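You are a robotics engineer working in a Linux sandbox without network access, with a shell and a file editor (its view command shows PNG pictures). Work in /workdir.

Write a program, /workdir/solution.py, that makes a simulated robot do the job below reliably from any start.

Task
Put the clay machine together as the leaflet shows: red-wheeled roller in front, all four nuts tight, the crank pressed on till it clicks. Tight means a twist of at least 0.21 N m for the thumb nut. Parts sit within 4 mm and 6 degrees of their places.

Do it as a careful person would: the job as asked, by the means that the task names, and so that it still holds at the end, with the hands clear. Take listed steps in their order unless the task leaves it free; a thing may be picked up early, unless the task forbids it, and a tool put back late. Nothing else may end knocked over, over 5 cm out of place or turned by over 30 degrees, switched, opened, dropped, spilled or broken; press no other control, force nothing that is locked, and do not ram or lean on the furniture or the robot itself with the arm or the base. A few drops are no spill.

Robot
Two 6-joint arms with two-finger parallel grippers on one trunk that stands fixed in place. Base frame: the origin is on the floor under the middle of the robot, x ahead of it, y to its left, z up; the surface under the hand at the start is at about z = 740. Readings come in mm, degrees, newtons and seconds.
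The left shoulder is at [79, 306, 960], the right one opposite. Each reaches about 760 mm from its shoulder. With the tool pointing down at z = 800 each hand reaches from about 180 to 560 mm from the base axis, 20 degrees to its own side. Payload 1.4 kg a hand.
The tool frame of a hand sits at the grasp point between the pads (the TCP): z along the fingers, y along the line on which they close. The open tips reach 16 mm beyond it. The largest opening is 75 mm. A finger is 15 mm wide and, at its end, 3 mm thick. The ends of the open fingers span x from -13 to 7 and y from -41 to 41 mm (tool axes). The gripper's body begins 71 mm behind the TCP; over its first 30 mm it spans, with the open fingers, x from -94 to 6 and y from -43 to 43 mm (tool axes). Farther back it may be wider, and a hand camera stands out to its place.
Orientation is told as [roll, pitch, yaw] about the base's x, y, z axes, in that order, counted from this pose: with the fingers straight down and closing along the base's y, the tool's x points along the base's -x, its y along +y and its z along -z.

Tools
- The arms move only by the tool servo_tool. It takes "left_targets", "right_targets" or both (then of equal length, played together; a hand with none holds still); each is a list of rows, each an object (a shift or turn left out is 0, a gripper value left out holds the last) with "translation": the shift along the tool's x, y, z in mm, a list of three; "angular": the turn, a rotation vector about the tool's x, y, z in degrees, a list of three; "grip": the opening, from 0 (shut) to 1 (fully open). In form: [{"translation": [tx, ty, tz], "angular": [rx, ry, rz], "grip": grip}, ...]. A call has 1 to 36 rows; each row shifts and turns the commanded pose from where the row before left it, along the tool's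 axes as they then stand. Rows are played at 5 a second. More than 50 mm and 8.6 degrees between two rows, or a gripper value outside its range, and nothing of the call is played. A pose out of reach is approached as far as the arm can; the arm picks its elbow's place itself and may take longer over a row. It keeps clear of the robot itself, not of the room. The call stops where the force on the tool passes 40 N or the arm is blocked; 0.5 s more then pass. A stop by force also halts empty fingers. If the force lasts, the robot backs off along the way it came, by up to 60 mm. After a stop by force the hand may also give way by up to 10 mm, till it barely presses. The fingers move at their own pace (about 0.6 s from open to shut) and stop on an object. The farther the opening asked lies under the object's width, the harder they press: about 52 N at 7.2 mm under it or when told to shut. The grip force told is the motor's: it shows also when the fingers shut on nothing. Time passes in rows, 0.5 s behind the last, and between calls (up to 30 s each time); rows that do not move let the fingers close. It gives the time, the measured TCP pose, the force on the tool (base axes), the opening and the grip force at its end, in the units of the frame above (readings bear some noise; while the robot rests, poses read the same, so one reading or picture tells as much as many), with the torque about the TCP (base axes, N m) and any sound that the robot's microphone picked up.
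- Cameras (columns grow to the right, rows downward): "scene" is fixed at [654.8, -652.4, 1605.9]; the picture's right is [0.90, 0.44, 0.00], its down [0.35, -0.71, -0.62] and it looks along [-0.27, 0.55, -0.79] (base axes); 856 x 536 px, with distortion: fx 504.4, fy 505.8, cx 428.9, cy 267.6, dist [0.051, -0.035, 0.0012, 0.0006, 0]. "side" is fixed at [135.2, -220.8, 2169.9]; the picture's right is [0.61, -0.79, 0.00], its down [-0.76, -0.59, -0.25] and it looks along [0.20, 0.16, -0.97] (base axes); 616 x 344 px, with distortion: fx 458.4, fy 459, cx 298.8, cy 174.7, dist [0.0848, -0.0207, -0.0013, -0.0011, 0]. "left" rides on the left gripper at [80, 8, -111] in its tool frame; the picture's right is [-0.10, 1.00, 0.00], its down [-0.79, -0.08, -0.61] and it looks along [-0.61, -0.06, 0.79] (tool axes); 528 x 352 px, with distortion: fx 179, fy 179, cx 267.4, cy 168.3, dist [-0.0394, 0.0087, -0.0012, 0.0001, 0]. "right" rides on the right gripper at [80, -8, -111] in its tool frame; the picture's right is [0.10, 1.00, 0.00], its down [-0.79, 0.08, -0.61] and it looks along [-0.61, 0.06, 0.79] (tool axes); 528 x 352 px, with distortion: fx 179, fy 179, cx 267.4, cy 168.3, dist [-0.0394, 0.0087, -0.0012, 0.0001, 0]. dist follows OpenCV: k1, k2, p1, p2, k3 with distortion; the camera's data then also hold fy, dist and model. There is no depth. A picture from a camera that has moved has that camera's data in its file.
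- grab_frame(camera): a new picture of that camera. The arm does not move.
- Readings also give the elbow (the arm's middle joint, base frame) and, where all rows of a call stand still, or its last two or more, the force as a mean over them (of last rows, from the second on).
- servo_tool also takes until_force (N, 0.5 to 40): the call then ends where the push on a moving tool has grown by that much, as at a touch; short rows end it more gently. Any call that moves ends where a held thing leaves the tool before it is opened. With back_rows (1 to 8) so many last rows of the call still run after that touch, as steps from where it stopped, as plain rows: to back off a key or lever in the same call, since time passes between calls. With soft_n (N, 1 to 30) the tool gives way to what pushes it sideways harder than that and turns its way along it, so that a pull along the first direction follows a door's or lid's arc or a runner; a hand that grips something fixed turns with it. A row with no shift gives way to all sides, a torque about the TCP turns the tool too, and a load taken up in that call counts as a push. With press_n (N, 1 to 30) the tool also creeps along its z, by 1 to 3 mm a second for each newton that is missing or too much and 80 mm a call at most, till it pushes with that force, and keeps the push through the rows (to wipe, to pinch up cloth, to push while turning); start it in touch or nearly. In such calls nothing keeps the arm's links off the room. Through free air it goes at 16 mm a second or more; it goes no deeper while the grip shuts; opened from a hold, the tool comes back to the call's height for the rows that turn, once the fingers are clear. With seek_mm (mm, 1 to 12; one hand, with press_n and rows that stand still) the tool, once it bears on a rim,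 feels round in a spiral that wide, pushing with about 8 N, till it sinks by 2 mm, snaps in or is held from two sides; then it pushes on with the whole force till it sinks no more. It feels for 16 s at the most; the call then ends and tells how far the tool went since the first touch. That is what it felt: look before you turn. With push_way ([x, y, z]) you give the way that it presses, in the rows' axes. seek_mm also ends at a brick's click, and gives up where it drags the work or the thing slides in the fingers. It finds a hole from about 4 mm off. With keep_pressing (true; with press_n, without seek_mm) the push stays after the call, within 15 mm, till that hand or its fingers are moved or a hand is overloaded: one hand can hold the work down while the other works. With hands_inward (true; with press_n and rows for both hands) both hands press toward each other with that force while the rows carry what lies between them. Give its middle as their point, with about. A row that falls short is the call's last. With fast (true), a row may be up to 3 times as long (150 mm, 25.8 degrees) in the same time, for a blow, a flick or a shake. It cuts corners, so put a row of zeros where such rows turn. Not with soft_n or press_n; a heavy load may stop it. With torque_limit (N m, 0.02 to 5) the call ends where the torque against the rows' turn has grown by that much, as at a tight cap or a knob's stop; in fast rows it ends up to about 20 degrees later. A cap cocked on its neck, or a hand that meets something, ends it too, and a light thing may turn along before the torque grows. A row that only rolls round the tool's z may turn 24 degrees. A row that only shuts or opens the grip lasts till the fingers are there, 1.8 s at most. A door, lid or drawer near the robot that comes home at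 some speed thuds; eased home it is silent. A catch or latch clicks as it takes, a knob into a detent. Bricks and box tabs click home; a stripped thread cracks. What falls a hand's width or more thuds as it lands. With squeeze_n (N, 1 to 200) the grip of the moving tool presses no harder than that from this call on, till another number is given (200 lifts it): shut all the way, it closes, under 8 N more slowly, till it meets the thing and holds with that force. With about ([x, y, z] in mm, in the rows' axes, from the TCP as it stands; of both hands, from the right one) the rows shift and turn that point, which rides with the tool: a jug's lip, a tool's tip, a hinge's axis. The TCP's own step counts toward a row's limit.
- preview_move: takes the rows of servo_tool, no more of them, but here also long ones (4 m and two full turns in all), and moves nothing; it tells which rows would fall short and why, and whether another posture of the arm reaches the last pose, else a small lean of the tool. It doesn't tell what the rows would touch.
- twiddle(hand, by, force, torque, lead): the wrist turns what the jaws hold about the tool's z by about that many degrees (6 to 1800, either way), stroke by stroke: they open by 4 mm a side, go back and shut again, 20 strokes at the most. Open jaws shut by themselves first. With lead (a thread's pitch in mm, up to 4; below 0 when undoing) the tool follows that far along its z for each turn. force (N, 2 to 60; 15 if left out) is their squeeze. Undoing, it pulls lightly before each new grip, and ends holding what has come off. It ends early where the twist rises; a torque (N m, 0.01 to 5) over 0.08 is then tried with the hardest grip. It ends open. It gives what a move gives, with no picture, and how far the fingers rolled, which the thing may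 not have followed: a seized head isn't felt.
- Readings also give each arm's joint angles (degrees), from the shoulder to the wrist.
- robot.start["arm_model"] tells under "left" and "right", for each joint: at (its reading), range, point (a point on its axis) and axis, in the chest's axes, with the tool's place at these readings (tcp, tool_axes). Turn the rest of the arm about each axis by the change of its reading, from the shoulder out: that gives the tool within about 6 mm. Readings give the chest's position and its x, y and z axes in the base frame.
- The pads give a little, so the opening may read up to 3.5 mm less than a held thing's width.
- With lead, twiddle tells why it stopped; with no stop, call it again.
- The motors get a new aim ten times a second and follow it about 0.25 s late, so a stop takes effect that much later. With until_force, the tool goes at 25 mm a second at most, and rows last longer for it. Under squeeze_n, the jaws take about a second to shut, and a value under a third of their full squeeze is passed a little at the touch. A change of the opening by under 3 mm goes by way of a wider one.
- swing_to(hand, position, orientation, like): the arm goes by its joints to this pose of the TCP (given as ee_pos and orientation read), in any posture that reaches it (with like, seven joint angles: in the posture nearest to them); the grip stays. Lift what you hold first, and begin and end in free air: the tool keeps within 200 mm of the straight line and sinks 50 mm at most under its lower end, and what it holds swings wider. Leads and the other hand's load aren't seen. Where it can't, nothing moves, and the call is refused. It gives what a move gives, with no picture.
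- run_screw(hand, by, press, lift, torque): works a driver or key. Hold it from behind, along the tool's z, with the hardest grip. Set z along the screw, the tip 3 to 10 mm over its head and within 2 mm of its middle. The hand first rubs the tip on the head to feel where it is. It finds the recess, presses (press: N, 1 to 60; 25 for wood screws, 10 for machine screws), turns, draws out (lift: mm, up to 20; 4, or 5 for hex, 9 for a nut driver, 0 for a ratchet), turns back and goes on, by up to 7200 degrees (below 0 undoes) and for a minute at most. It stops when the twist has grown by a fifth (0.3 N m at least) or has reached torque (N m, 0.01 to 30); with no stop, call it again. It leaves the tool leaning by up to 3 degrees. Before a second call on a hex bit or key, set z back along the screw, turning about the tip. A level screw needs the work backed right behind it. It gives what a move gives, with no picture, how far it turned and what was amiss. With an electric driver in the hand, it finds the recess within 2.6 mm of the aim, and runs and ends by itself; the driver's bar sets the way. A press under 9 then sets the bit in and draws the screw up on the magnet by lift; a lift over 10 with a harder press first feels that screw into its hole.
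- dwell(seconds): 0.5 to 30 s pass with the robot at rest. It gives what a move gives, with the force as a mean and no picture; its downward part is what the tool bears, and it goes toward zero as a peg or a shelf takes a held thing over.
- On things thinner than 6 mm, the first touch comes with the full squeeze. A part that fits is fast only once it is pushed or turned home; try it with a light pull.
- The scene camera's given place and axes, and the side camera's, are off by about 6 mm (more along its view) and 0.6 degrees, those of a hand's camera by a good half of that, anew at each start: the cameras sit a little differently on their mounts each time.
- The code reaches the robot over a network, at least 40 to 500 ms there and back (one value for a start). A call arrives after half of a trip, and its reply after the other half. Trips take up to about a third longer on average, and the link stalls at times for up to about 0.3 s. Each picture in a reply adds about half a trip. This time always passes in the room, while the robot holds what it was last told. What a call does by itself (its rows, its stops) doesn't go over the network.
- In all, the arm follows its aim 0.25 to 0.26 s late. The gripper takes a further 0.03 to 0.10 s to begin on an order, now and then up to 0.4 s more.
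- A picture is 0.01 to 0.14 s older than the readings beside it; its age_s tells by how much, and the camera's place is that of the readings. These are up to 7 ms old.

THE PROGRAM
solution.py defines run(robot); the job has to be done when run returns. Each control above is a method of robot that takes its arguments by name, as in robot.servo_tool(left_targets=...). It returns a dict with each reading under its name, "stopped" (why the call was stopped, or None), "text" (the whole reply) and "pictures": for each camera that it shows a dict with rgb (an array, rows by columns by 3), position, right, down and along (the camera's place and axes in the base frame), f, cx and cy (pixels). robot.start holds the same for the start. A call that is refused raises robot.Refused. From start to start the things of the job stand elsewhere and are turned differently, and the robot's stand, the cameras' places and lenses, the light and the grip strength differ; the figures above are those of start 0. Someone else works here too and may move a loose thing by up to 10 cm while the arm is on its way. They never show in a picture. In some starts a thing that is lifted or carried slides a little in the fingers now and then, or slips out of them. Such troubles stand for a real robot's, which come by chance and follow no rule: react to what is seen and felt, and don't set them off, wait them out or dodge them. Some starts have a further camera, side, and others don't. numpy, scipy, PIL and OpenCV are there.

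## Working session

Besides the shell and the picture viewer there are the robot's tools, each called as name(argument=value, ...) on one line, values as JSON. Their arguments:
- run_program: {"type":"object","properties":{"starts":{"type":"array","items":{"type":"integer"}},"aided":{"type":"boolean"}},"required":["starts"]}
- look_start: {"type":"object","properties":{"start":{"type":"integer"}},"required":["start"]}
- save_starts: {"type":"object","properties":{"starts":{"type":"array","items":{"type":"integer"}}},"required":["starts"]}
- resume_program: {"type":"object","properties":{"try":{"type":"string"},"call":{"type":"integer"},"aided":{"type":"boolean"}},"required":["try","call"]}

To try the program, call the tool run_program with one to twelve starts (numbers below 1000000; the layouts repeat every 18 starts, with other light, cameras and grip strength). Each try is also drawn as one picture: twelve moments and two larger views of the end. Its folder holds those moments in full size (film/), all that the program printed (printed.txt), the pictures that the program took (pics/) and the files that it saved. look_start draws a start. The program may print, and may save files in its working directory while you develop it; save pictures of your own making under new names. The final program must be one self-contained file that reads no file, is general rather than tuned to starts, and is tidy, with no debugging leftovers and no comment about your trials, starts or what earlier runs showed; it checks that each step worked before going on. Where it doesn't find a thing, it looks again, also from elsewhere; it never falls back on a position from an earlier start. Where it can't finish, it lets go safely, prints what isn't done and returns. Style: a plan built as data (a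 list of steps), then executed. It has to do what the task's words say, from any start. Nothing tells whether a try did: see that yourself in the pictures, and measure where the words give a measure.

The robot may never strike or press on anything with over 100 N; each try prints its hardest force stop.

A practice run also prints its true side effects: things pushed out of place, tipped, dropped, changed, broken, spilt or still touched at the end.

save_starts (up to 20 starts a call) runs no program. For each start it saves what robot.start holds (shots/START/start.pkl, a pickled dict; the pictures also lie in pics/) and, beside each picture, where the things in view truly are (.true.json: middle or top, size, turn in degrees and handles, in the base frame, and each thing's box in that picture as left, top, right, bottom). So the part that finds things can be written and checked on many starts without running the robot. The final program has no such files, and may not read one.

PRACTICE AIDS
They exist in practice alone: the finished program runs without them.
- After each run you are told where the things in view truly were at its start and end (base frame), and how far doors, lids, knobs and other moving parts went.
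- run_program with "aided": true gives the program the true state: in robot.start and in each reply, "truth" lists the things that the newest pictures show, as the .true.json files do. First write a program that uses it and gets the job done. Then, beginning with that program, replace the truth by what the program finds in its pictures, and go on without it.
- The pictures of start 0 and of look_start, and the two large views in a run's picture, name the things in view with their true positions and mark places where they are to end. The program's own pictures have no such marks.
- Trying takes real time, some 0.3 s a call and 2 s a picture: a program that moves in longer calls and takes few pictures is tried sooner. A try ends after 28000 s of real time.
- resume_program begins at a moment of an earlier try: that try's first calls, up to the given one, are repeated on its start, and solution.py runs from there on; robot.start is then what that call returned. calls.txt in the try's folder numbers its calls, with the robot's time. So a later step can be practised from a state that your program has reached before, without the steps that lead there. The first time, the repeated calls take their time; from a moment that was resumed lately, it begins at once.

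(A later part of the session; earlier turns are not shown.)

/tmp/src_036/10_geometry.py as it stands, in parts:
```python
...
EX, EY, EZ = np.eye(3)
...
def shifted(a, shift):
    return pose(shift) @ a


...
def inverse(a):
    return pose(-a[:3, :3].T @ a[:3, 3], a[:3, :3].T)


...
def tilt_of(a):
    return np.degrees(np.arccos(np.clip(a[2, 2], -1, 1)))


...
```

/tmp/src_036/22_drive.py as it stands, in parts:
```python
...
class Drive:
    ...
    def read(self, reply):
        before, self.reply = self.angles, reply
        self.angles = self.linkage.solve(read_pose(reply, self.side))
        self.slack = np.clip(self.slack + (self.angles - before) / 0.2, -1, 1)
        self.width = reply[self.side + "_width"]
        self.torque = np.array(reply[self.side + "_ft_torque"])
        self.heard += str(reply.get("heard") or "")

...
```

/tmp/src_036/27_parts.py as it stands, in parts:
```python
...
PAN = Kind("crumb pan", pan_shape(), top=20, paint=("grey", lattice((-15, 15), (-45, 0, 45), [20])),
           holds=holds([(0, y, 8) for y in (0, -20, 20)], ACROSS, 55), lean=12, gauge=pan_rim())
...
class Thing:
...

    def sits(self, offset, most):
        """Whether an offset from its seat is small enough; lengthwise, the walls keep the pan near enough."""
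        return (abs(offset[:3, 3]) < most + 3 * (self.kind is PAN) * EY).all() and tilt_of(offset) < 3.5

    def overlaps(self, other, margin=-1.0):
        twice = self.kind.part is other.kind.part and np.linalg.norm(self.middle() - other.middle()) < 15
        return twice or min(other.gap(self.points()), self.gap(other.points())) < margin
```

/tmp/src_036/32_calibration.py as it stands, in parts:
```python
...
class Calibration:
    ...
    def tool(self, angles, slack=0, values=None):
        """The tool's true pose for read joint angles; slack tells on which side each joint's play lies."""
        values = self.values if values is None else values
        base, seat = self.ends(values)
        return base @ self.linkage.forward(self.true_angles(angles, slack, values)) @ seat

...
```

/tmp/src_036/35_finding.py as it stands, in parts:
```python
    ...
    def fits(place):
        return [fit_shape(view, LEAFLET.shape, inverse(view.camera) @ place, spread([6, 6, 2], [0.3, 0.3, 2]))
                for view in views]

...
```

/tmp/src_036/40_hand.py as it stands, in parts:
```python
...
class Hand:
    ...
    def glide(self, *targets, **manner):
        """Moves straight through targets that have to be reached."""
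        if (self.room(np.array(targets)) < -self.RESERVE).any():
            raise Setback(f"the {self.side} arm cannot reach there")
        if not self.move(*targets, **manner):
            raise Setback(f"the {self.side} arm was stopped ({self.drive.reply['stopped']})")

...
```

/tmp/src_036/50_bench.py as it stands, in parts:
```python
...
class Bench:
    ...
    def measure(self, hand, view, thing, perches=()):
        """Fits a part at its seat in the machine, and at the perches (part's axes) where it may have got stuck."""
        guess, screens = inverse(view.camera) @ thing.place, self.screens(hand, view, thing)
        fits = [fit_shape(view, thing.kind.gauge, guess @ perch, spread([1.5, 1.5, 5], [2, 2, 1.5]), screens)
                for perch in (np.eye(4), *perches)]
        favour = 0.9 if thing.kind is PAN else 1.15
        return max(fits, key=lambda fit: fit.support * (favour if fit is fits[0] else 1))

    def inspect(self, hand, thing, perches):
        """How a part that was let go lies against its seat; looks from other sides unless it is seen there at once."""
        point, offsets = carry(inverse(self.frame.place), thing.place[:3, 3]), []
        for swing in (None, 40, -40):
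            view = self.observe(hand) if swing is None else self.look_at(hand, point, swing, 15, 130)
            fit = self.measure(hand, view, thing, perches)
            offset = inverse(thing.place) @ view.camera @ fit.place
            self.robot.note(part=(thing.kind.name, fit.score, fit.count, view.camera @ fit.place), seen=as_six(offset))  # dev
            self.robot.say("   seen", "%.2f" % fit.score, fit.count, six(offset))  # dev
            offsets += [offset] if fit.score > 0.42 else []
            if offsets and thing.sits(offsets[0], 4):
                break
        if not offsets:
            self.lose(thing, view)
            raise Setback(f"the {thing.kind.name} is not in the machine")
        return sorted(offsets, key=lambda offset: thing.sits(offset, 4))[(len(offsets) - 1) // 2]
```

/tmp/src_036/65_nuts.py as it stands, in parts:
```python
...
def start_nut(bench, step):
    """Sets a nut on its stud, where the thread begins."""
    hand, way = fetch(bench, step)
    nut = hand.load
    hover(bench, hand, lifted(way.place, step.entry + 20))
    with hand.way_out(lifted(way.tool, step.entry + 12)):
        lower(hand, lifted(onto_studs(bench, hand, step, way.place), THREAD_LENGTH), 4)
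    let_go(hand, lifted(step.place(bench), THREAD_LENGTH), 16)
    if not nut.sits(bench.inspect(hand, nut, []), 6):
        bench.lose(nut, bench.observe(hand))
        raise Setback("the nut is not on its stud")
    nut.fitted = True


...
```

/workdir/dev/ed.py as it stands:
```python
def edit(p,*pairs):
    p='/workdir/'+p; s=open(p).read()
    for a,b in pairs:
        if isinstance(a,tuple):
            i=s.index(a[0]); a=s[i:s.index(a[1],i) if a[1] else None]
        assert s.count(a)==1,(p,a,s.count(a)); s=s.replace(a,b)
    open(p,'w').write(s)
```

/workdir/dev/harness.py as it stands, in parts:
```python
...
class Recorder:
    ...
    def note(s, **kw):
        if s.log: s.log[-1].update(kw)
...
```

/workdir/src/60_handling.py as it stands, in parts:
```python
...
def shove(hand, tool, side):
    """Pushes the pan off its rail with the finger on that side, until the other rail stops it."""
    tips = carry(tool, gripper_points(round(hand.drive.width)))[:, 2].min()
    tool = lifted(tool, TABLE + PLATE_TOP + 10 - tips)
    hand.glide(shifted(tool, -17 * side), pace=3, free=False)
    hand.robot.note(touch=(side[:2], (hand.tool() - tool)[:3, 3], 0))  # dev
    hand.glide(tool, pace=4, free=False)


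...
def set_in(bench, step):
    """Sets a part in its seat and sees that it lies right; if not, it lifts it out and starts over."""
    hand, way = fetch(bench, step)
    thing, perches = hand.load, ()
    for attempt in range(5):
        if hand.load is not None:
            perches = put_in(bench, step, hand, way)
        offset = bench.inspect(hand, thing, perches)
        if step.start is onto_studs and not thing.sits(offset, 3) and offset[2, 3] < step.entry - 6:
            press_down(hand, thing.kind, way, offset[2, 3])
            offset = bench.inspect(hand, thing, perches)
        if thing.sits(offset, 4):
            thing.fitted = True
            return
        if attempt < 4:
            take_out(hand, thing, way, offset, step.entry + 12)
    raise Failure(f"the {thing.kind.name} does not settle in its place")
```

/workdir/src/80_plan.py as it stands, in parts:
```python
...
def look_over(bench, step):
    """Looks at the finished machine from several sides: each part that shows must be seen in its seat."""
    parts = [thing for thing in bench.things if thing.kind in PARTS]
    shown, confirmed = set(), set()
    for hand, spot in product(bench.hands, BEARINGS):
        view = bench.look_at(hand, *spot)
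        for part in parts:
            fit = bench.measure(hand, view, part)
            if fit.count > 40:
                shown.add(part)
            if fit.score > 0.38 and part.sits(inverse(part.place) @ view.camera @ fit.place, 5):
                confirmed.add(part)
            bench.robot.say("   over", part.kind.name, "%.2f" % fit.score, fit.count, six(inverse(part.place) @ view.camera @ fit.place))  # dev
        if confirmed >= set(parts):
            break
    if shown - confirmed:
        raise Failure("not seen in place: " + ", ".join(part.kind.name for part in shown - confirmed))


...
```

```bash
cd /workdir; cat > /tmp/e1.py <<'E'
exec(open('/workdir/dev/ed.py').read())
edit('src/27_parts.py',
(("    def sits(self", "    def overlaps(self"), '''    def misfit(self, offset):
        """The most that it is off its seat, in millimetres or degrees; lengthwise, the walls keep the pan near enough."""
        return max(*abs(offset[:3, 3]) - 3 * (self.kind is PAN) * EY, tilt_of(offset))

'''))
edit('src/65_nuts.py', ("if not nut.sits(bench.inspect(hand, nut, []), 6):", "if nut.misfit(bench.inspect(hand, nut, [])) > 6:"))
edit('src/80_plan.py', ("part.sits(inverse(part.place) @ view.camera @ fit.place, 5):", "part.misfit(inverse(part.place) @ view.camera @ fit.place) < 5:"))
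edit('src/50_bench.py',
("thing.sits(offsets[0], 4):", "thing.misfit(offsets[0]) < 2.5:"),
("sorted(offsets, key=lambda offset: thing.sits(offset, 4))[(len(offsets) - 1) // 2]", "sorted(offsets, key=thing.misfit)[len(offsets) // 2]"),
("""        favour = 0.9 if thing.kind is PAN else 1.15
""", ""),
("(favour if fit is fits[0] else 1)", "(1.12 if fit is fits[0] else 1)"))
edit('src/60_handling.py',
("not thing.sits(offset, 3) and", "thing.misfit(offset) > 3 and"),
("if thing.sits(offset, 4):", "if thing.misfit(offset) < 4:"),
("""    hand.glide(shifted(tool, -17 * side), pace=3, free=False)
    hand.robot.note(touch=(side[:2], (hand.tool() - tool)[:3, 3], 0))  # dev
""", """    for reach in (17, 24):
        hand.glide(shifted(tool, -reach * side), pace=3, free=False)
        hand.robot.note(touch=(side[:2], (hand.tool() - tool)[:3, 3], 0))  # dev
        if (tool - hand.tool())[:3, 3] @ side > 4.5:
            break
"""))
E
python /tmp/e1.py; grep -n "sits(" src/*.py; grep -h "   seen" runs/036*/said.txt | tr -d '[]' | awk '{t=sqrt($8*$8+$9*$9); if(t>2.5 && $7<10) print}' ; grep -h "   over" runs/036*/said.txt | wc -l; sed -n '/^def tilt_of/,/^def /p' src/10_geometry.py; dev/mk.sh; rm -rf /tmp/src_038; cp -r src /tmp/src_038; python dev/mock.py 5 2>&1 | tail -3
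```

```text
264    seen 0.73 132 -0.44  0.13  7.33 -0.27 -2.63  0.  
267    seen 0.64 156 -0.02  0.11  6.02  2.25 -2.13  0.91
270    seen 0.63 154  0.41  0.38  5.22  2.25 -2.05 -0.16
62    seen 0.70 103  3.29 -0.54 -0.   -0.35 -6.14  0.21
66    seen 0.73 135 -3.8   0.89  3.02 -1.23  3.88 -0.64
69    seen 0.75 107  2.81 -0.2   0.8  -0.64 -6.74 -0.15
60    seen 0.61 107  3.97 -1.18 -2.96 -0.63 -6.6   0.27
66    seen 0.78 136  4.05 -0.58  1.66 -0.74 -3.29  0.38
555
def tilt_of(a):
    return np.degrees(np.arccos(np.clip(a[2, 2], -1, 1)))


def angle_between(a, b):
The clay machine is put together.
5 calls 680 rows 6852 t35 {}
```

run_program(starts=[612,613,614,615,616,617,620,621,624,626,627,628], aided=true)

```text
start 612: the program ran to its end; ended at 2329 s after 896 calls; force stops 0; side effects: none; picture: runs/038_start612/film.png
truly, at the start (base frame, mm): crumb pan middle [394.0, -412.0, 750.0], turned -83.0 degrees; bearing block middle [362.0, 270.0, 754.0], turned -31.0 degrees; roller keeper middle [683.0, -199.0, 752.0], turned 172.0 degrees; tie bar middle [470.0, -375.0, 746.0], turned -92.0 degrees; bearing block middle [504.0, 146.0, 754.0], turned 70.0 degrees; roller keeper middle [670.0, 91.0, 752.0], turned 176.0 degrees; tie bar middle [513.0, -297.0, 746.0], turned 94.0 degrees; drive roller middle [380.0, -182.0, 760.0], turned 4.0 degrees; idle roller middle [440.0, -168.0, 760.0], turned 4.0 degrees; drive cover middle [555.0, 279.0, 791.0], turned 79.0 degrees; crank middle [609.0, -342.0, 750.0], turned -29.0 degrees; thumb nut middle [461.0, 215.0, 748.0], turned -126.0 degrees; thumb nut middle [330.0, 3.0, 748.0], turned -159.0 degrees; thumb nut middle [465.0, 85.0, 748.0], turned -23.0 degrees; thumb nut middle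 [610.0, 55.0, 748.0], turned -77.0 degrees; roller rest middle [411.0, -176.0, 747.0], turned -86.0 degrees
truly, at the end (base frame, mm): crumb pan middle [561.0, -110.0, 758.0], turned 90.0 degrees; bearing block middle [560.0, -186.0, 814.0], turned -90.0 degrees; roller keeper middle [560.0, -36.0, 828.0], turned 90.0 degrees; tie bar middle [597.0, -110.0, 846.0], turned 90.0 degrees; bearing block middle [560.0, -35.0, 814.0], turned 90.0 degrees; roller keeper middle [560.0, -185.0, 828.0], turned 90.0 degrees; tie bar middle [523.0, -110.0, 846.0], turned 90.0 degrees; drive roller middle [546.0, -114.0, 812.0], turned 180.0 degrees; idle roller middle [573.0, -104.0, 812.0], turned 0.0 degrees; drive cover middle [560.0, -7.0, 799.0], turned -91.0 degrees; crank middle [546.0, -232.0, 787.0], turned 177.0 degrees; thumb nut middle [597.0, -185.0, 860.0], turned 144.0 degrees; thumb nut middle [523.0, -35.0, 860.0], turned 69.0 degrees; thumb nut middle [597.0, -35.0, 860.0], turned -98.0 degrees; thumb nut middle [523.0, -185.0, 860.0], turned -52.0 degrees; roller rest middle [410.0, -176.0, 747.0], turned -86.0 degrees
set the right bearing block on: the bearing block is not where it was
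set the rear tie bar on: the tie bar has slipped out of the fingers
The clay machine is put together.

start 613: the program ran to its end; ended at 2567 s after 926 calls; force stops 0; side effects: none; picture: runs/038_start613/film.png
truly, at the start (base frame, mm): crumb pan middle [364.0, -328.0, 750.0], turned 112.0 degrees; bearing block middle [689.0, 193.0, 754.0], turned -169.0 degrees; roller keeper middle [490.0, 79.0, 752.0], turned 174.0 degrees; tie bar middle [496.0, -351.0, 746.0], turned 66.0 degrees; bearing block middle [534.0, 264.0, 754.0], turned 111.0 degrees; roller keeper middle [655.0, 60.0, 752.0], turned -89.0 degrees; tie bar middle [641.0, -265.0, 746.0], turned 24.0 degrees; drive roller middle [368.0, -111.0, 760.0], turned -14.0 degrees; idle roller middle [429.0, -115.0, 760.0], turned -14.0 degrees; drive cover middle [429.0, 224.0, 791.0], turned -138.0 degrees; crank middle [664.0, -400.0, 750.0], turned 12.0 degrees; thumb nut middle [345.0, 132.0, 748.0], turned -99.0 degrees; thumb nut middle [442.0, 61.0, 748.0], turned -84.0 degrees; thumb nut middle [566.0, 190.0, 748.0], turned -116.0 degrees; thumb nut middle [555.0, 107.0, 748.0], turned -100.0 degrees; roller rest middle [399.0, -115.0, 747.0], turned -104.0 degrees
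truly, at the end (base frame, mm): crumb pan middle [561.0, -111.0, 758.0], turned -90.0 degrees; bearing block middle [560.0, -185.0, 814.0], turned -90.0 degrees; roller keeper middle [559.0, -35.0, 828.0], turned 90.0 degrees; tie bar middle [522.0, -111.0, 846.0], turned 90.0 degrees; bearing block middle [559.0, -35.0, 814.0], turned 90.0 degrees; roller keeper middle [560.0, -185.0, 828.0], turned -90.0 degrees; tie bar middle [596.0, -111.0, 846.0], turned 90.0 degrees; drive roller middle [546.0, -113.0, 812.0], turned -180.0 degrees; idle roller middle [573.0, -103.0, 812.0], turned -180.0 degrees; drive cover middle [560.0, -9.0, 799.0], turned -90.0 degrees; crank middle [549.0, -231.0, 787.0], turned 1.0 degrees; thumb nut middle [597.0, -185.0, 860.0], turned 112.0 degrees; thumb nut middle [597.0, -35.0, 860.0], turned -127.0 degrees; thumb nut middle [523.0, -185.0, 860.0], turned -136.0 degrees; thumb nut middle [523.0, -35.0, 860.0], turned -160.0 degrees
The clay machine is put together.

start 614: the program ran to its end; ended at 2450 s after 799 calls; force stops 0; side effects: none; picture: runs/038_start614/film.png
truly, at the start (base frame, mm): crumb pan middle [314.0, -283.0, 750.0], turned -91.0 degrees; bearing block middle [420.0, -80.0, 754.0], turned 170.0 degrees; roller keeper middle [591.0, -89.0, 752.0], turned -13.0 degrees; tie bar middle [394.0, -287.0, 746.0], turned -96.0 degrees; bearing block middle [544.0, 344.0, 754.0], turned -76.0 degrees; roller keeper middle [421.0, 280.0, 752.0], turned -4.0 degrees; tie bar middle [499.0, -405.0, 746.0], turned -4.0 degrees; drive roller middle [300.0, 1.0, 760.0], turned -2.0 degrees; idle roller middle [360.0, 9.0, 760.0], turned -2.0 degrees; drive cover middle [495.0,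 167.0, 791.0], turned -91.0 degrees; crank middle [522.0, -209.0, 750.0], turned -35.0 degrees; thumb nut middle [314.0, 260.0, 748.0], turned -58.0 degrees; thumb nut middle [304.0, 154.0, 748.0], turned 15.0 degrees; thumb nut middle [516.0, 289.0, 748.0], turned -3.0 degrees; thumb nut middle [555.0, 240.0, 748.0], turned -117.0 degrees; roller rest middle [331.0, 4.0, 747.0], turned -92.0 degrees
truly, at the end (base frame, mm): crumb pan middle [511.0, -13.0, 758.0], turned 90.0 degrees; bearing block middle [510.0, -86.0, 814.0], turned 90.0 degrees; roller keeper middle [510.0, -86.0, 828.0], turned 90.0 degrees; tie bar middle [547.0, -11.0, 846.0], turned -90.0 degrees; bearing block middle [510.0, 64.0, 814.0], turned -90.0 degrees; roller keeper middle [510.0, 65.0, 828.0], turned -90.0 degrees; tie bar middle [474.0, -10.0, 846.0], turned 90.0 degrees; drive roller middle [496.0, -14.0, 812.0], turned 180.0 degrees; idle roller middle [523.0, -5.0, 812.0], turned 0.0 degrees; drive cover middle [511.0, 92.0, 799.0], turned -91.0 degrees; crank middle [496.0, -132.0, 787.0], turned 172.0 degrees; thumb nut middle [473.0, -85.0, 860.0], turned 161.0 degrees; thumb nut middle [547.0, -85.0, 860.0], turned -107.0 degrees; thumb nut middle [473.0, 65.0, 860.0], turned -7.0 degrees; thumb nut middle [547.0, 65.0, 860.0], turned -168.0 degrees; stepping stone middle [550.0, -585.0, 747.0], turned -90.0 degrees
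start the front left nut: the left arm was stopped (stopped in row 11 (left hand): the held thing left the tool; the commanded
The clay machine is put together.

start 615: the program ran to its end; ended at 2106 s after 747 calls; force stops 0; side effects: none; picture: runs/038_start615/film.png
truly, at the start (base frame, mm): crumb pan middle [441.0, 188.0, 750.0], turned 147.0 degrees; bearing block middle [32.0, 551.0, 754.0], turned 68.0 degrees; roller keeper middle [239.0, 696.0, 752.0], turned -180.0 degrees; tie bar middle [553.0, 406.0, 746.0], turned 94.0 degrees; bearing block middle [378.0, 633.0, 754.0], turned -160.0 degrees; roller keeper middle [169.0, 644.0, 752.0], turned -151.0 degrees; tie bar middle [586.0, 206.0, 746.0], turned 140.0 degrees; drive roller middle [259.0, 313.0, 760.0], turned 47.0 degrees; idle roller middle [293.0, 363.0, 760.0], turned 47.0 degrees; drive cover middle [132.0, 475.0, 791.0], turned -28.0 degrees; crank middle [648.0, 288.0, 750.0], turned 30.0 degrees; thumb nut middle [120.0, 562.0, 748.0], turned -6.0 degrees; thumb nut middle [182.0, 436.0, 748.0], turned -48.0 degrees; thumb nut middle [120.0, 734.0, 748.0], turned 99.0 degrees; thumb nut middle [282.0, 592.0, 748.0], turned -17.0 degrees; roller rest middle [277.0, 338.0, 747.0], turned -43.0 degrees
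truly, at the end (base frame, mm): crumb pan middle [403.0, 461.0, 758.0], turned 135.0 degrees; bearing block middle [456.0, 406.0, 814.0], turned -45.0 degrees; roller keeper middle [350.0, 512.0, 828.0], turned 135.0 degrees; tie bar middle [430.0, 486.0, 846.0], turned 135.0 degrees; bearing block middle [349.0, 513.0, 814.0], turned 135.0 degrees; roller keeper middle [457.0, 406.0, 828.0], turned 135.0 degrees; tie bar middle [376.0, 434.0, 846.0], turned 135.0 degrees; drive roller middle [396.0, 447.0, 812.0], turned -135.0 degrees; idle roller middle [407.0, 474.0, 812.0], turned 45.0 degrees; drive cover middle [331.0, 532.0, 799.0], turned -44.0 degrees; crank middle [479.0, 364.0, 787.0], turned 166.0 degrees; thumb nut middle [324.0, 486.0, 860.0], turned -163.0 degrees; thumb nut middle [430.0, 380.0, 860.0], turned -83.0 degrees; thumb nut middle [482.0, 433.0, 860.0], turned 74.0 degrees; thumb nut middle [376.0, 539.0, 860.0], turned -65.0 degrees; roller rest middle [276.0, 336.0, 747.0], turned -44.0 degrees
start the rear left nut: the left arm was stopped (stopped in row 10 (left hand): the held thing left the tool; the commanded
The clay machine is put together.

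start 616: the program ran to its end; ended at 2268 s after 791 calls; force stops 0; side effects: none; picture: runs/038_start616/film.png
truly, at the start (base frame, mm): crumb pan middle [334.0, -268.0, 750.0], turned -40.0 degrees; bearing block middle [352.0, 204.0, 754.0], turned 80.0 degrees; roller keeper middle [605.0, 150.0, 752.0], turned 13.0 degrees; tie bar middle [476.0, -239.0, 746.0], turned 113.0 degrees; bearing block middle [545.0, 253.0, 754.0], turned -18.0 degrees; roller keeper middle [544.0, 389.0, 752.0], turned 13.0 degrees; tie bar middle [573.0, -89.0, 746.0], turned -177.0 degrees; drive roller middle [294.0, -21.0, 760.0], turned -9.0 degrees; idle roller middle [355.0, -21.0, 760.0], turned -9.0 degrees; drive cover middle [456.0, 388.0, 791.0], turned 101.0 degrees; crank middle [678.0, -199.0, 750.0], turned -15.0 degrees; thumb nut middle [271.0, 268.0, 748.0], turned -89.0 degrees; thumb nut middle [362.0, 266.0, 748.0], turned -95.0 degrees; thumb nut middle [422.0, 278.0, 748.0], turned -53.0 degrees; thumb nut middle [617.0, 273.0, 748.0], turned -86.0 degrees; roller rest middle [325.0, -22.0, 747.0], turned -99.0 degrees
truly, at the end (base frame, mm): crumb pan middle [509.0, 40.0, 758.0], turned 90.0 degrees; bearing block middle [510.0, -35.0, 814.0], turned 90.0 degrees; roller keeper middle [511.0, -35.0, 828.0], turned 90.0 degrees; tie bar middle [548.0, 39.0, 846.0], turned 90.0 degrees; bearing block middle [509.0, 115.0, 814.0], turned 90.0 degrees; roller keeper middle [509.0, 115.0, 828.0], turned -90.0 degrees; tie bar middle [473.0, 40.0, 846.0], turned -90.0 degrees; drive roller middle [496.0, 37.0, 812.0], turned -180.0 degrees; idle roller middle [523.0, 46.0, 812.0], turned 0.0 degrees; drive cover middle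 [509.0, 144.0, 799.0], turned -90.0 degrees; crank middle [497.0, -81.0, 787.0], turned 2.0 degrees; thumb nut middle [473.0, -35.0, 860.0], turned 95.0 degrees; thumb nut middle [547.0, -35.0, 860.0], turned 118.0 degrees; thumb nut middle [473.0, 115.0, 860.0], turned -100.0 degrees; thumb nut middle [547.0, 115.0, 860.0], turned -109.0 degrees; stepping stone middle [550.0, -535.0, 747.0], turned -90.0 degrees
set the crumb pan in: the crumb pan cannot be taken as planned
The clay machine is put together.

start 617: the program ran to its end; ended at 2294 s after 850 calls; force stops 0; side effects: none; picture: runs/038_start617/film.png
truly, at the start (base frame, mm): crumb pan middle [386.0, -314.0, 750.0], turned -149.0 degrees; bearing block middle [521.0, 402.0, 754.0], turned 66.0 degrees; roller keeper middle [432.0, 139.0, 752.0], turned 118.0 degrees; tie bar middle [488.0, -282.0, 746.0], turned -87.0 degrees; bearing block middle [454.0, 257.0, 754.0], turned 80.0 degrees; roller keeper middle [494.0, 328.0, 752.0], turned -95.0 degrees; tie bar middle [545.0, -243.0, 746.0], turned 77.0 degrees; drive roller middle [371.0, -39.0, 760.0], turned 13.0 degrees; idle roller middle [427.0, -15.0, 760.0], turned 13.0 degrees; drive cover middle [737.0, 368.0, 791.0], turned 52.0 degrees; crank middle [637.0, -300.0, 750.0], turned 28.0 degrees; thumb nut middle [320.0, 243.0, 748.0], turned -82.0 degrees; thumb nut middle [334.0, 154.0, 748.0], turned 129.0 degrees; thumb nut middle [570.0, 219.0, 748.0], turned 109.0 degrees; thumb nut middle [584.0, 167.0, 748.0], turned -164.0 degrees
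truly, at the end (base frame, mm): crumb pan middle [561.0, -12.0, 758.0], turned -90.0 degrees; bearing block middle [560.0, -86.0, 814.0], turned 90.0 degrees; roller keeper middle [560.0, 64.0, 828.0], turned 90.0 degrees; tie bar middle [523.0, -11.0, 846.0], turned 90.0 degrees; bearing block middle [559.0, 65.0, 814.0], turned 90.0 degrees; roller keeper middle [560.0, -85.0, 828.0], turned 90.0 degrees; tie bar middle [596.0, -9.0, 846.0], turned 90.0 degrees; drive roller middle [546.0, -14.0, 812.0], turned -180.0 degrees; idle roller middle [573.0, -4.0, 812.0], turned 0.0 degrees; drive cover middle [560.0, 93.0, 799.0], turned -90.0 degrees; crank middle [546.0, -132.0, 787.0], turned 180.0 degrees; thumb nut middle [523.0, -85.0, 860.0], turned -65.0 degrees; thumb nut middle [597.0, -85.0, 860.0], turned -33.0 degrees; thumb nut middle [523.0, 65.0, 860.0], turned 80.0 degrees; thumb nut middle [597.0, 65.0, 860.0], turned -147.0 degrees
The clay machine is put together.

start 620: the program ran to its end; ended at 2239 s after 834 calls; force stops 0; side effects: none; picture: runs/038_start620/film.png
truly, at the start (base frame, mm): crumb pan middle [342.0, -382.0, 750.0], turned -85.0 degrees; bearing block middle [385.0, 182.0, 754.0], turned 76.0 degrees; roller keeper middle [480.0, -83.0, 754.0], turned -156.0 degrees; tie bar middle [443.0, -447.0, 746.0], turned 59.0 degrees; bearing block middle [433.0, 30.0, 754.0], turned -39.0 degrees; roller keeper middle [618.0, 201.0, 752.0], turned -1.0 degrees; tie bar middle [527.0, -415.0, 746.0], turned -94.0 degrees; drive roller middle [326.0, -152.0, 760.0], turned 1.0 degrees; idle roller middle [386.0, -141.0, 760.0], turned 1.0 degrees; drive cover middle [416.0, 117.0, 791.0], turned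 78.0 degrees; crank middle [615.0, -282.0, 750.0], turned 32.0 degrees; thumb nut middle [448.0, 235.0, 748.0], turned -66.0 degrees; thumb nut middle [345.0, 8.0, 748.0], turned -63.0 degrees; thumb nut middle [543.0, 129.0, 748.0], turned -95.0 degrees; thumb nut middle [608.0, 96.0, 748.0], turned -73.0 degrees; roller rest middle [357.0, -148.0, 747.0], turned -89.0 degrees
truly, at the end (base frame, mm): crumb pan middle [560.0, -111.0, 758.0], turned 90.0 degrees; bearing block middle [560.0, -186.0, 814.0], turned 90.0 degrees; roller keeper middle [559.0, -36.0, 828.0], turned -90.0 degrees; tie bar middle [523.0, -110.0, 846.0], turned 90.0 degrees; bearing block middle [559.0, -35.0, 814.0], turned -90.0 degrees; roller keeper middle [560.0, -185.0, 828.0], turned -90.0 degrees; tie bar middle [597.0, -111.0, 846.0], turned 89.0 degrees; drive roller middle [546.0, -114.0, 812.0], turned -180.0 degrees; idle roller middle [573.0, -105.0, 812.0], turned -180.0 degrees; drive cover middle [560.0, -9.0, 799.0], turned -90.0 degrees; crank middle [546.0, -232.0, 787.0], turned 6.0 degrees; thumb nut middle [523.0, -185.0, 860.0], turned -153.0 degrees; thumb nut middle [597.0, -35.0, 860.0], turned -148.0 degrees; thumb nut middle [597.0, -185.0, 860.0], turned -169.0 degrees; thumb nut middle [523.0, -35.0, 860.0], turned -147.0 degrees; roller rest middle [355.0, -148.0, 747.0], turned -89.0 degrees
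The clay machine is put together.

start 621: the program ran to its end; ended at 2283 s after 829 calls; force stops 0; side effects: none; picture: runs/038_start621/film.png
truly, at the start (base frame, mm): crumb pan middle [364.0, -396.0, 750.0], turned 93.0 degrees; bearing block middle [445.0, 43.0, 754.0], turned -96.0 degrees; roller keeper middle [675.0, -115.0, 752.0], turned 140.0 degrees; tie bar middle [560.0, -300.0, 746.0], turned 176.0 degrees; bearing block middle [539.0, 269.0, 754.0], turned 99.0 degrees; roller keeper middle [610.0, -2.0, 752.0], turned -97.0 degrees; tie bar middle [495.0, -474.0, 746.0], turned 98.0 degrees; drive roller middle [349.0, -174.0, 760.0], turned -10.0 degrees; idle roller middle [410.0, -174.0, 760.0], turned -10.0 degrees; drive cover middle [652.0, 137.0, 791.0], turned 12.0 degrees; crank middle [634.0, -466.0, 750.0], turned 26.0 degrees; thumb nut middle [402.0, 169.0, 748.0], turned -62.0 degrees; thumb nut middle [476.0, -64.0, 748.0], turned -100.0 degrees; thumb nut middle [474.0, 204.0, 748.0], turned -55.0 degrees; thumb nut middle [590.0, 68.0, 748.0], turned -116.0 degrees; roller rest middle [380.0, -176.0, 747.0], turned -100.0 degrees
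truly, at the end (base frame, mm): crumb pan middle [561.0, -161.0, 758.0], turned -90.0 degrees; bearing block middle [559.0, -84.0, 814.0], turned -90.0 degrees; roller keeper middle [560.0, -235.0, 828.0], turned 90.0 degrees; tie bar middle [523.0, -161.0, 846.0], turned -90.0 degrees; bearing block middle [560.0, -236.0, 814.0], turned 90.0 degrees; roller keeper middle [560.0, -85.0, 828.0], turned -90.0 degrees; tie bar middle [597.0, -160.0, 846.0], turned -90.0 degrees; drive roller middle [546.0, -163.0, 812.0], turned -180.0 degrees; idle roller middle [573.0, -154.0, 812.0], turned 0.0 degrees; drive cover middle [560.0, -57.0, 799.0], turned -90.0 degrees; crank middle [546.0, -281.0, 787.0], turned 180.0 degrees; thumb nut middle [523.0, -85.0, 860.0], turned -169.0 degrees; thumb nut middle [597.0, -85.0, 860.0], turned -132.0 degrees; thumb nut middle [523.0, -235.0, 860.0], turned -146.0 degrees; thumb nut middle [597.0, -235.0, 860.0], turned -156.0 degrees; roller rest middle [379.0, -176.0, 747.0], turned -100.0 degrees
The clay machine is put together.

start 624: the program ran to its end; ended at 2543 s after 859 calls; force stops 0; side effects: none; picture: runs/038_start624/film.png
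truly, at the start (base frame, mm): crumb pan middle [365.0, -237.0, 750.0], turned -76.0 degrees; bearing block middle [433.0, 203.0, 754.0], turned 98.0 degrees; roller keeper middle [454.0, 393.0, 752.0], turned 105.0 degrees; tie bar middle [472.0, -243.0, 746.0], turned -86.0 degrees; bearing block middle [614.0, 270.0, 754.0], turned 33.0 degrees; roller keeper middle [590.0, 392.0, 752.0], turned -80.0 degrees; tie bar middle [527.0, -315.0, 746.0], turned -78.0 degrees; drive roller middle [376.0, -13.0, 760.0], turned 3.0 degrees; idle roller middle [435.0, 1.0, 760.0], turned 3.0 degrees; drive cover middle [451.0, 286.0, 791.0], turned 98.0 degrees; crank middle [628.0, -208.0, 750.0], turned 20.0 degrees; thumb nut middle [325.0, 323.0, 748.0], turned -95.0 degrees; thumb nut middle [462.0, 136.0, 748.0], turned -71.0 degrees; thumb nut middle [708.0, 198.0, 748.0], turned -34.0 degrees; thumb nut middle [556.0, 157.0, 748.0], turned -65.0 degrees; roller rest middle [406.0, -7.0, 747.0], turned -87.0 degrees
truly, at the end (base frame, mm): crumb pan middle [561.0, -11.0, 758.0], turned 90.0 degrees; bearing block middle [560.0, -86.0, 814.0], turned 90.0 degrees; roller keeper middle [561.0, -85.0, 828.0], turned -90.0 degrees; tie bar middle [523.0, -11.0, 846.0], turned -90.0 degrees; bearing block middle [560.0, 65.0, 814.0], turned 90.0 degrees; roller keeper middle [559.0, 65.0, 828.0], turned -90.0 degrees; tie bar middle [597.0, -10.0, 846.0], turned 90.0 degrees; drive roller middle [547.0, -14.0, 812.0], turned -180.0 degrees; idle roller middle [573.0, -5.0, 812.0], turned 1.0 degrees; drive cover middle [560.0, 92.0, 799.0], turned -90.0 degrees; crank middle [546.0, -132.0, 787.0], turned 180.0 degrees; thumb nut middle [597.0, -85.0, 860.0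], turned 104.0 degrees; thumb nut middle [523.0, 65.0, 860.0], turned -90.0 degrees; thumb nut middle [523.0, -85.0, 860.0], turned -109.0 degrees; thumb nut middle [597.0, 65.0, 860.0], turned 2.0 degrees
set the left bearing block on: the bearing block is not where it was
set the right roller keeper on: the roller keeper is not where it was
The clay machine is put together.

start 626: the program ran to its end; ended at 2129 s after 788 calls; force stops 0; side effects: none; picture: runs/038_start626/film.png
truly, at the start (base frame, mm): crumb pan middle [325.0, -433.0, 750.0], turned -129.0 degrees; bearing block middle [382.0, 133.0, 754.0], turned -141.0 degrees; roller keeper middle [599.0, -67.0, 752.0], turned -174.0 degrees; tie bar middle [373.0, -259.0, 746.0], turned -17.0 degrees; bearing block middle [700.0, 224.0, 754.0], turned 154.0 degrees; roller keeper middle [557.0, 298.0, 752.0], turned -52.0 degrees; tie bar middle [505.0, -435.0, 746.0], turned -21.0 degrees; drive roller middle [304.0, -47.0, 760.0], turned -6.0 degrees; idle roller middle [364.0, -43.0, 760.0], turned -6.0 degrees; drive cover middle [397.0, 267.0, 791.0], turned 146.0 degrees; crank middle [541.0, -326.0, 750.0], turned 19.0 degrees; thumb nut middle [411.0, 365.0, 748.0], turned -89.0 degrees; thumb nut middle [286.0, 168.0, 748.0], turned 164.0 degrees; thumb nut middle [543.0, 197.0, 748.0], turned -97.0 degrees; thumb nut middle [598.0, 44.0, 748.0], turned -68.0 degrees; roller rest middle [335.0, -46.0, 747.0], turned -96.0 degrees
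truly, at the end (base frame, mm): crumb pan middle [510.0, -58.0, 758.0], turned -90.0 degrees; bearing block middle [509.0, 15.0, 814.0], turned -90.0 degrees; roller keeper middle [510.0, -134.0, 828.0], turned 90.0 degrees; tie bar middle [474.0, -60.0, 846.0], turned 90.0 degrees; bearing block middle [510.0, -135.0, 814.0], turned 90.0 degrees; roller keeper middle [509.0, 15.0, 828.0], turned -90.0 degrees; tie bar middle [547.0, -60.0, 846.0], turned 90.0 degrees; drive roller middle [496.0, -63.0, 812.0], turned -180.0 degrees; idle roller middle [523.0, -52.0, 812.0], turned 0.0 degrees; drive cover middle [511.0, 41.0, 799.0], turned -90.0 degrees; crank middle [496.0, -181.0, 787.0], turned 150.0 degrees; thumb nut middle [473.0, 15.0, 860.0], turned -118.0 degrees; thumb nut middle [547.0, -135.0, 860.0], turned 5.0 degrees; thumb nut middle [547.0, 15.0, 860.0], turned -157.0 degrees; thumb nut middle [473.0, -135.0, 860.0], turned -99.0 degrees; stepping stone middle [550.0, -635.0, 747.0], turned -90.0 degrees
The clay machine is put together.

start 627: the program ran to its end; ended at 2168 s after 809 calls; force stops 0; side effects: none; picture: runs/038_start627/film.png
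truly, at the start (base frame, mm): crumb pan middle [328.0, -198.0, 750.0], turned -40.0 degrees; bearing block middle [280.0, 446.0, 754.0], turned 13.0 degrees; roller keeper middle [608.0, -46.0, 752.0], turned -166.0 degrees; tie bar middle [436.0, -267.0, 746.0], turned -94.0 degrees; bearing block middle [520.0, 338.0, 754.0], turned -140.0 degrees; roller keeper middle [648.0, 336.0, 752.0], turned 62.0 degrees; tie bar middle [489.0, -279.0, 746.0], turned -83.0 degrees; drive roller middle [295.0, 20.0, 760.0], turned -12.0 degrees; idle roller middle [356.0, 18.0, 760.0], turned -12.0 degrees; drive cover middle [398.0, 299.0, 791.0], turned 62.0 degrees; crank middle [633.0, -166.0, 750.0], turned -32.0 degrees; thumb nut middle [301.0, 328.0, 748.0], turned -90.0 degrees; thumb nut middle [298.0, 248.0, 748.0], turned 128.0 degrees; thumb nut middle [665.0, 255.0, 748.0], turned -84.0 degrees; thumb nut middle [624.0, 148.0, 748.0], turned -59.0 degrees; roller rest middle [326.0, 18.0, 747.0], turned -102.0 degrees
truly, at the end (base frame, mm): crumb pan middle [511.0, 40.0, 758.0], turned -90.0 degrees; bearing block middle [510.0, -35.0, 814.0], turned -90.0 degrees; roller keeper middle [510.0, -35.0, 828.0], turned 89.0 degrees; tie bar middle [473.0, 40.0, 846.0], turned -90.0 degrees; bearing block middle [509.0, 115.0, 814.0], turned -90.0 degrees; roller keeper middle [509.0, 115.0, 828.0], turned 90.0 degrees; tie bar middle [547.0, 39.0, 846.0], turned 90.0 degrees; drive roller middle [496.0, 37.0, 812.0], turned -180.0 degrees; idle roller middle [523.0, 47.0, 812.0], turned 0.0 degrees; drive cover middle [511.0, 143.0, 799.0], turned -90.0 degrees; crank middle [495.0, -81.0, 787.0], turned -180.0 degrees; thumb nut middle [473.0, 115.0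, 860.0], turned 128.0 degrees; thumb nut middle [547.0, 115.0, 860.0], turned -178.0 degrees; thumb nut middle [547.0, -35.0, 860.0], turned -144.0 degrees; thumb nut middle [473.0, -35.0, 860.0], turned -102.0 degrees; stepping stone middle [550.0, -535.0, 747.0], turned -90.0 degrees
set the right roller keeper on: the fingers closed to 0 mm on the roller keeper
The clay machine is put together.

start 628: the program ran to its end; ended at 2075 s after 751 calls; force stops 0; side effects: none; picture: runs/038_start628/film.png
truly, at the start (base frame, mm): crumb pan middle [295.0, -232.0, 750.0], turned -85.0 degrees; bearing block middle [508.0, 368.0, 754.0], turned 144.0 degrees; roller keeper middle [622.0, 191.0, 752.0], turned -20.0 degrees; tie bar middle [412.0, -242.0, 746.0], turned 106.0 degrees; bearing block middle [421.0, 257.0, 754.0], turned -111.0 degrees; roller keeper middle [688.0, 333.0, 752.0], turned -1.0 degrees; tie bar middle [500.0, -272.0, 746.0], turned 81.0 degrees; drive roller middle [296.0, -41.0, 760.0], turned -13.0 degrees; idle roller middle [357.0, -44.0, 760.0], turned -13.0 degrees; drive cover middle [393.0, 382.0, 791.0], turned 53.0 degrees; crank middle [578.0, -194.0, 750.0], turned -8.0 degrees; thumb nut middle [387.0, 187.0, 748.0], turned -62.0 degrees; thumb nut middle [357.0, 115.0, 748.0], turned 4.0 degrees; thumb nut middle [504.0, 228.0, 748.0], turned 23.0 degrees; thumb nut middle [559.0, 152.0, 748.0], turned -59.0 degrees; roller rest middle [327.0, -44.0, 747.0], turned -103.0 degrees
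truly, at the end (base frame, mm): crumb pan middle [511.0, -8.0, 758.0], turned -90.0 degrees; bearing block middle [509.0, 65.0, 814.0], turned 90.0 degrees; roller keeper middle [509.0, 65.0, 828.0], turned 90.0 degrees; tie bar middle [474.0, -10.0, 846.0], turned -90.0 degrees; bearing block middle [509.0, -86.0, 814.0], turned -90.0 degrees; roller keeper middle [510.0, -85.0, 828.0], turned -90.0 degrees; tie bar middle [546.0, -11.0, 846.0], turned 90.0 degrees; drive roller middle [496.0, -13.0, 812.0], turned -180.0 degrees; idle roller middle [523.0, -4.0, 812.0], turned 0.0 degrees; drive cover middle [510.0, 91.0, 799.0], turned -90.0 degrees; crank middle [496.0, -131.0, 787.0], turned 178.0 degrees; thumb nut middle [547.0, -85.0, 860.0], turned -158.0 degrees; thumb nut middle [473.0, 65.0, 860.0], turned -25.0 degrees; thumb nut middle [473.0, -85.0, 860.0], turned -54.0 degrees; thumb nut middle [547.0, 65.0, 860.0], turned -1.0 degrees; stepping stone middle [550.0, -585.0, 747.0], turned -90.0 degrees
set the left bearing block on: the bearing block is not where it was
The clay machine is put together.
```

```bash
cd /workdir; cat > /tmp/sum.sh <<'E'
for d in runs/$1*; do echo "== $d $(grep -h '  tight ' $d/said.txt | awk '{printf "%.2f/%.2f ", $3, $4}') $(grep -h ' press ' $d/said.txt | grep -c snap)"; awk '/ cost /{step=$0; sub(/cost.*pitch/,"p",step); step=substr(step,1,65)} /   lower /{n=$3; z=$0} /   seen /{ if(n>1){print step, "| stalls", n}; n=0; s=$0; gsub(/[][]/," ",s); split(s,a," "); if (a[7]>3.5||a[7]<-3.5||a[5]>3||a[5]<-3||a[6]>3||a[6]<-3||a[3]<0.45) print "    ", substr(step,1,30), $0}' $d/said.txt; done
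E
bash /tmp/sum.sh 038
```

```text
== runs/038_start612 0.00/0.83 0.00/0.57 0.00/0.30 0.00/0.58  1
[290] set the rear tie bar on tie bar right p 37.5 [0.  0.  1.5]  | stalls 5
== runs/038_start613 0.00/0.72 0.00/0.49 0.00/0.75 0.00/0.63  1
[281] set the rear tie bar on tie bar right p 37.5 [0.  0.  1.5]  | stalls 5
== runs/038_start614 0.16/0.55 0.00/0.33 0.00/0.44 0.00/0.54  1
== runs/038_start615 0.00/0.61 0.00/0.44 0.00/0.69 0.00/0.31  1
== runs/038_start616 0.14/0.33 0.00/0.50 0.00/0.43 0.00/0.57  1
== runs/038_start617 0.00/0.70 0.00/0.58 0.00/0.52 0.00/0.54  1
[267] set the rear tie bar on tie bar right p 45.0 [0.  0.  1.5]  | stalls 5
== runs/038_start620 0.00/0.61 0.00/0.49 0.00/0.51 0.00/0.67  1
[253] set the rear tie bar on tie bar right p 37.5 [0.  0.  1.5]  | stalls 5
== runs/038_start621 0.00/0.79 0.00/0.76 0.00/0.61 0.00/0.62  1
[272] set the rear tie bar on tie bar right p 37.5 [0.  0.  1.5]  | stalls 5
== runs/038_start624 0.00/0.56 0.00/0.49 0.00/0.64 0.00/0.65  1
[273] set the rear tie bar on tie bar right p 45.0 [0.  0.  1.5]  | stalls 5
== runs/038_start626 0.00/0.53 0.00/0.44 0.12/0.53 0.00/0.48  1
== runs/038_start627 0.00/0.49 0.00/0.40 0.00/0.55 0.00/0.55  1
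[92] set the right bearing block on bearing block left p 37.5 [0. | stalls 3
[231] set the right roller keeper on roller keeper right p 45.0 [ | stalls 2
== runs/038_start628 0.00/0.33 0.00/0.43 0.02/0.51 0.00/0.64  1
```

```bash
cd /workdir && python dev/final.py && wc -l solution.py && sed -n 1,200p solution.py
```

```text
once only: ['run', '__post_init__']
unused in crowded {'hand'}
dev words: []
2424 lines; longest 130 ; over 125: 17
2424 solution.py
from contextlib import contextmanager, suppress
from dataclasses import dataclass, replace
from functools import cache
from itertools import islice, product

import cv2
import numpy as np
from scipy.spatial import ConvexHull
from scipy.spatial.transform import Rotation


# ---------------------------------------------------------------- geometry

EX, EY, EZ = np.eye(3)


def turn(axis, degrees):
    return cv2.Rodrigues(np.radians(degrees) * np.asarray(axis, float))[0]


def rotvec(rotation):
    return Rotation.from_matrix(rotation).as_rotvec()


def pose(position=(0, 0, 0), rotation=np.eye(3)):
    result = np.eye(4)
    result[:3, :3], result[:3, 3] = rotation, position
    return result


def poses(positions, rotations):
    """A stack of poses."""
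    result = np.zeros(np.broadcast_shapes(np.shape(positions)[:-1], np.shape(rotations)[:-2]) + (4, 4))
    result[..., :3, :3], result[..., :3, 3], result[..., 3, 3] = rotations, positions, 1
    return result


def flat_pose(x, y, z, yaw=0.0):
    return pose((x, y, z), turn(EZ, yaw))


def shifted(a, shift):
    return pose(shift) @ a


def lifted(a, height):
    return shifted(a, height * EZ)


def inverse(a):
    return pose(-a[:3, :3].T @ a[:3, 3], a[:3, :3].T)


def carry(a, points):
    return np.asarray(points, float) @ a[:3, :3].T + a[:3, 3]


def nudge(six):
    """The pose given by a shift (mm) and a rotation vector (radians)."""
    return pose(six[:3], cv2.Rodrigues(np.asarray(six[3:], float))[0])


def as_six(a):
    return np.concatenate([a[..., :3, 3], rotvec(a[..., :3, :3])], -1)


def yaw_of(a):
    return np.degrees(np.arctan2(a[1, 0] - a[0, 1], a[0, 0] + a[1, 1]))


def tilt_of(a):
    return np.degrees(np.arccos(np.clip(a[2, 2], -1, 1)))


def angle_between(a, b):
    """Degrees by which two poses are turned against each other; b may be a stack."""
    return np.degrees(np.arccos(np.clip(((a[:3, :3] * b[..., :3, :3]).sum((-2, -1)) - 1) / 2, -1, 1)))


def wrap(degrees):
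    return (degrees + 180) % 360 - 180


def unit(vectors):
    return vectors / (np.linalg.norm(vectors, axis=-1, keepdims=True) + 1e-12)


def spread(shift, angle):
    """Standard deviations of a pose, from millimetres and degrees."""
    return np.r_[np.broadcast_to(shift, 3), np.radians(np.broadcast_to(angle, 3))]


def lattice(*spans):
    """All points of a grid; each span is a list of coordinates."""
    return np.stack(np.meshgrid(*spans, indexing="ij"), -1).reshape(-1, len(spans)).astype(float)


def span(limit, step):
    return np.linspace(-limit, limit, 2 * int(np.ceil(limit / step)) + 1)


def levelled(place, height):
    return flat_pose(place[0, 3], place[1, 3], height, yaw_of(place))


class Shape:
    """A union of convex solids, with points sampled along the edges that a picture can show."""

    SPACING = 2.5

    def __init__(self):
        self.solids, self.rods, self.samples = [], [], []

    def add_edge(self, a, b, first, second):
        count = max(1, int(np.linalg.norm(b - a) / self.SPACING + 0.37))
        for share in (np.arange(count) + 0.5) / count:
            self.samples.append((a + share * (b - a), unit(b - a), first, second))

    def prism(self, axis, low, high, outline, edges=True):
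        """Extrudes a convex, counter-clockwise outline along a coordinate axis."""
        w, u, v = np.roll(np.eye(3), -axis, axis=0)
        corners = np.array([p * u + q * v for p, q in outline])
        following = np.roll(corners, -1, axis=0)
        normals = unit(np.cross(following - corners, w))
        self.solids.append((np.vstack([normals, w, -w]), np.r_[(normals * corners).sum(1), high, -low]))
        for i in range(len(corners) if edges else 0):
            self.add_edge(corners[i] + low * w, following[i] + low * w, normals[i], -w)
            self.add_edge(corners[i] + high * w, following[i] + high * w, normals[i], w)
            if normals[i] @ normals[i - 1] < 0.9:
                self.add_edge(corners[i] + low * w, corners[i] + high * w, normals[i], normals[i - 1])
        return self

    def box(self, x, y, z):
        (x0, x1), (y0, y1) = sorted(x), sorted(y)
        return self.prism(2, z[0], z[1], [(x0, y0), (x1, y0), (x1, y1), (x0, y1)])

    def ring(self, axis, level, centre, radius, facing=0):
        """A circular edge: the rim of a rod's end (facing +1 or -1) or of a hole (0)."""
        w, u, v = np.roll(np.eye(3), -axis, axis=0)
        count = 16 if radius < 7.3 else 32
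        for angle in np.arange(count) * 2 * np.pi / count:
            out = np.cos(angle) * u + np.sin(angle) * v
            point = level * w + centre[0] * u + centre[1] * v + radius * out
            self.samples.append((point, np.cross(w, out), out * abs(facing), facing * w))
        return self

    def rod(self, axis, low, high, centre, radius):
        w, u, v = np.roll(np.eye(3), -axis, axis=0)
        angles = np.arange(12) * np.pi / 6
        self.prism(axis, low, high, np.c_[np.cos(angles), np.sin(angles)] * radius + centre, edges=False)
        middle = centre[0] * u + centre[1] * v
        self.rods.append((middle + low * w, middle + high * w, radius))
        return self.ring(axis, low, centre, radius, -1).ring(axis, high, centre, radius, 1)

    def hull(self, corners):
        planes = np.unique(ConvexHull(corners).equations.round(5), axis=0)
        self.solids.append((planes[:, :3], -planes[:, 3]))
        return self

    def line(self, corners):
        for a, b in zip(corners, corners[1:]):
            self.add_edge(a, b, np.zeros(3), np.zeros(3))
        return self

    def contains(self, points, margin=0.0):
        inside = np.zeros(len(points), bool)
        for normals, offsets in self.solids:
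            inside |= (points @ normals.T <= offsets + margin).all(1)
        return inside

    def finish(self):
        """Drops the edges that lie buried or flat where two solids meet."""
        points, tangents, first, second = map(np.array, zip(*self.samples))
        filled = sum(self.contains(points + 0.7 * (i * first + j * second)).astype(int)
                     for i in (-1, 1) for j in (-1, 1))
        self.kept = (filled % 2 == 1) | ~first.any(1)
        self.points, self.tangents = points[self.kept], tangents[self.kept]
        self.low, self.high = points.min(0), points.max(0)
        self.middle = (self.low + self.high) / 2
        return self

    def turned(self, rotation):
        shape = Shape()
        shape.solids = [(normals @ rotation.T, offsets) for normals, offsets in self.solids]
        shape.rods = [(rotation @ a, rotation @ b, radius) for a, b, radius in self.rods]
        shape.samples = [np.array(sample) @ rotation.T for sample in self.samples]
        return shape.finish()

    def top_spots(self, count=20):
        """Some points that lie just under the faces which are seen from above."""
        grid = self.middle + lattice(*(span(half, step) for half, step in zip(self.high - self.middle, (2, 2, 0.5))))
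        inside = grid[self.contains(grid, -1.2)]
        tops = inside[np.r_[np.diff(inside[:, :2], axis=0).any(1), True]]
        return tops[np.linspace(0, len(tops) - 1, count).astype(int)]

    def gap(self, points, far=30.0):
        """Roughly how near the nearest of the points comes to the shape; below zero where one is inside."""
        points = points[((points > self.low - far) & (points < self.high + far)).all(1)]
        return min([far, *((points @ normals.T - offsets).max(1).min(initial=far) for normals, offsets in self.solids)])
```

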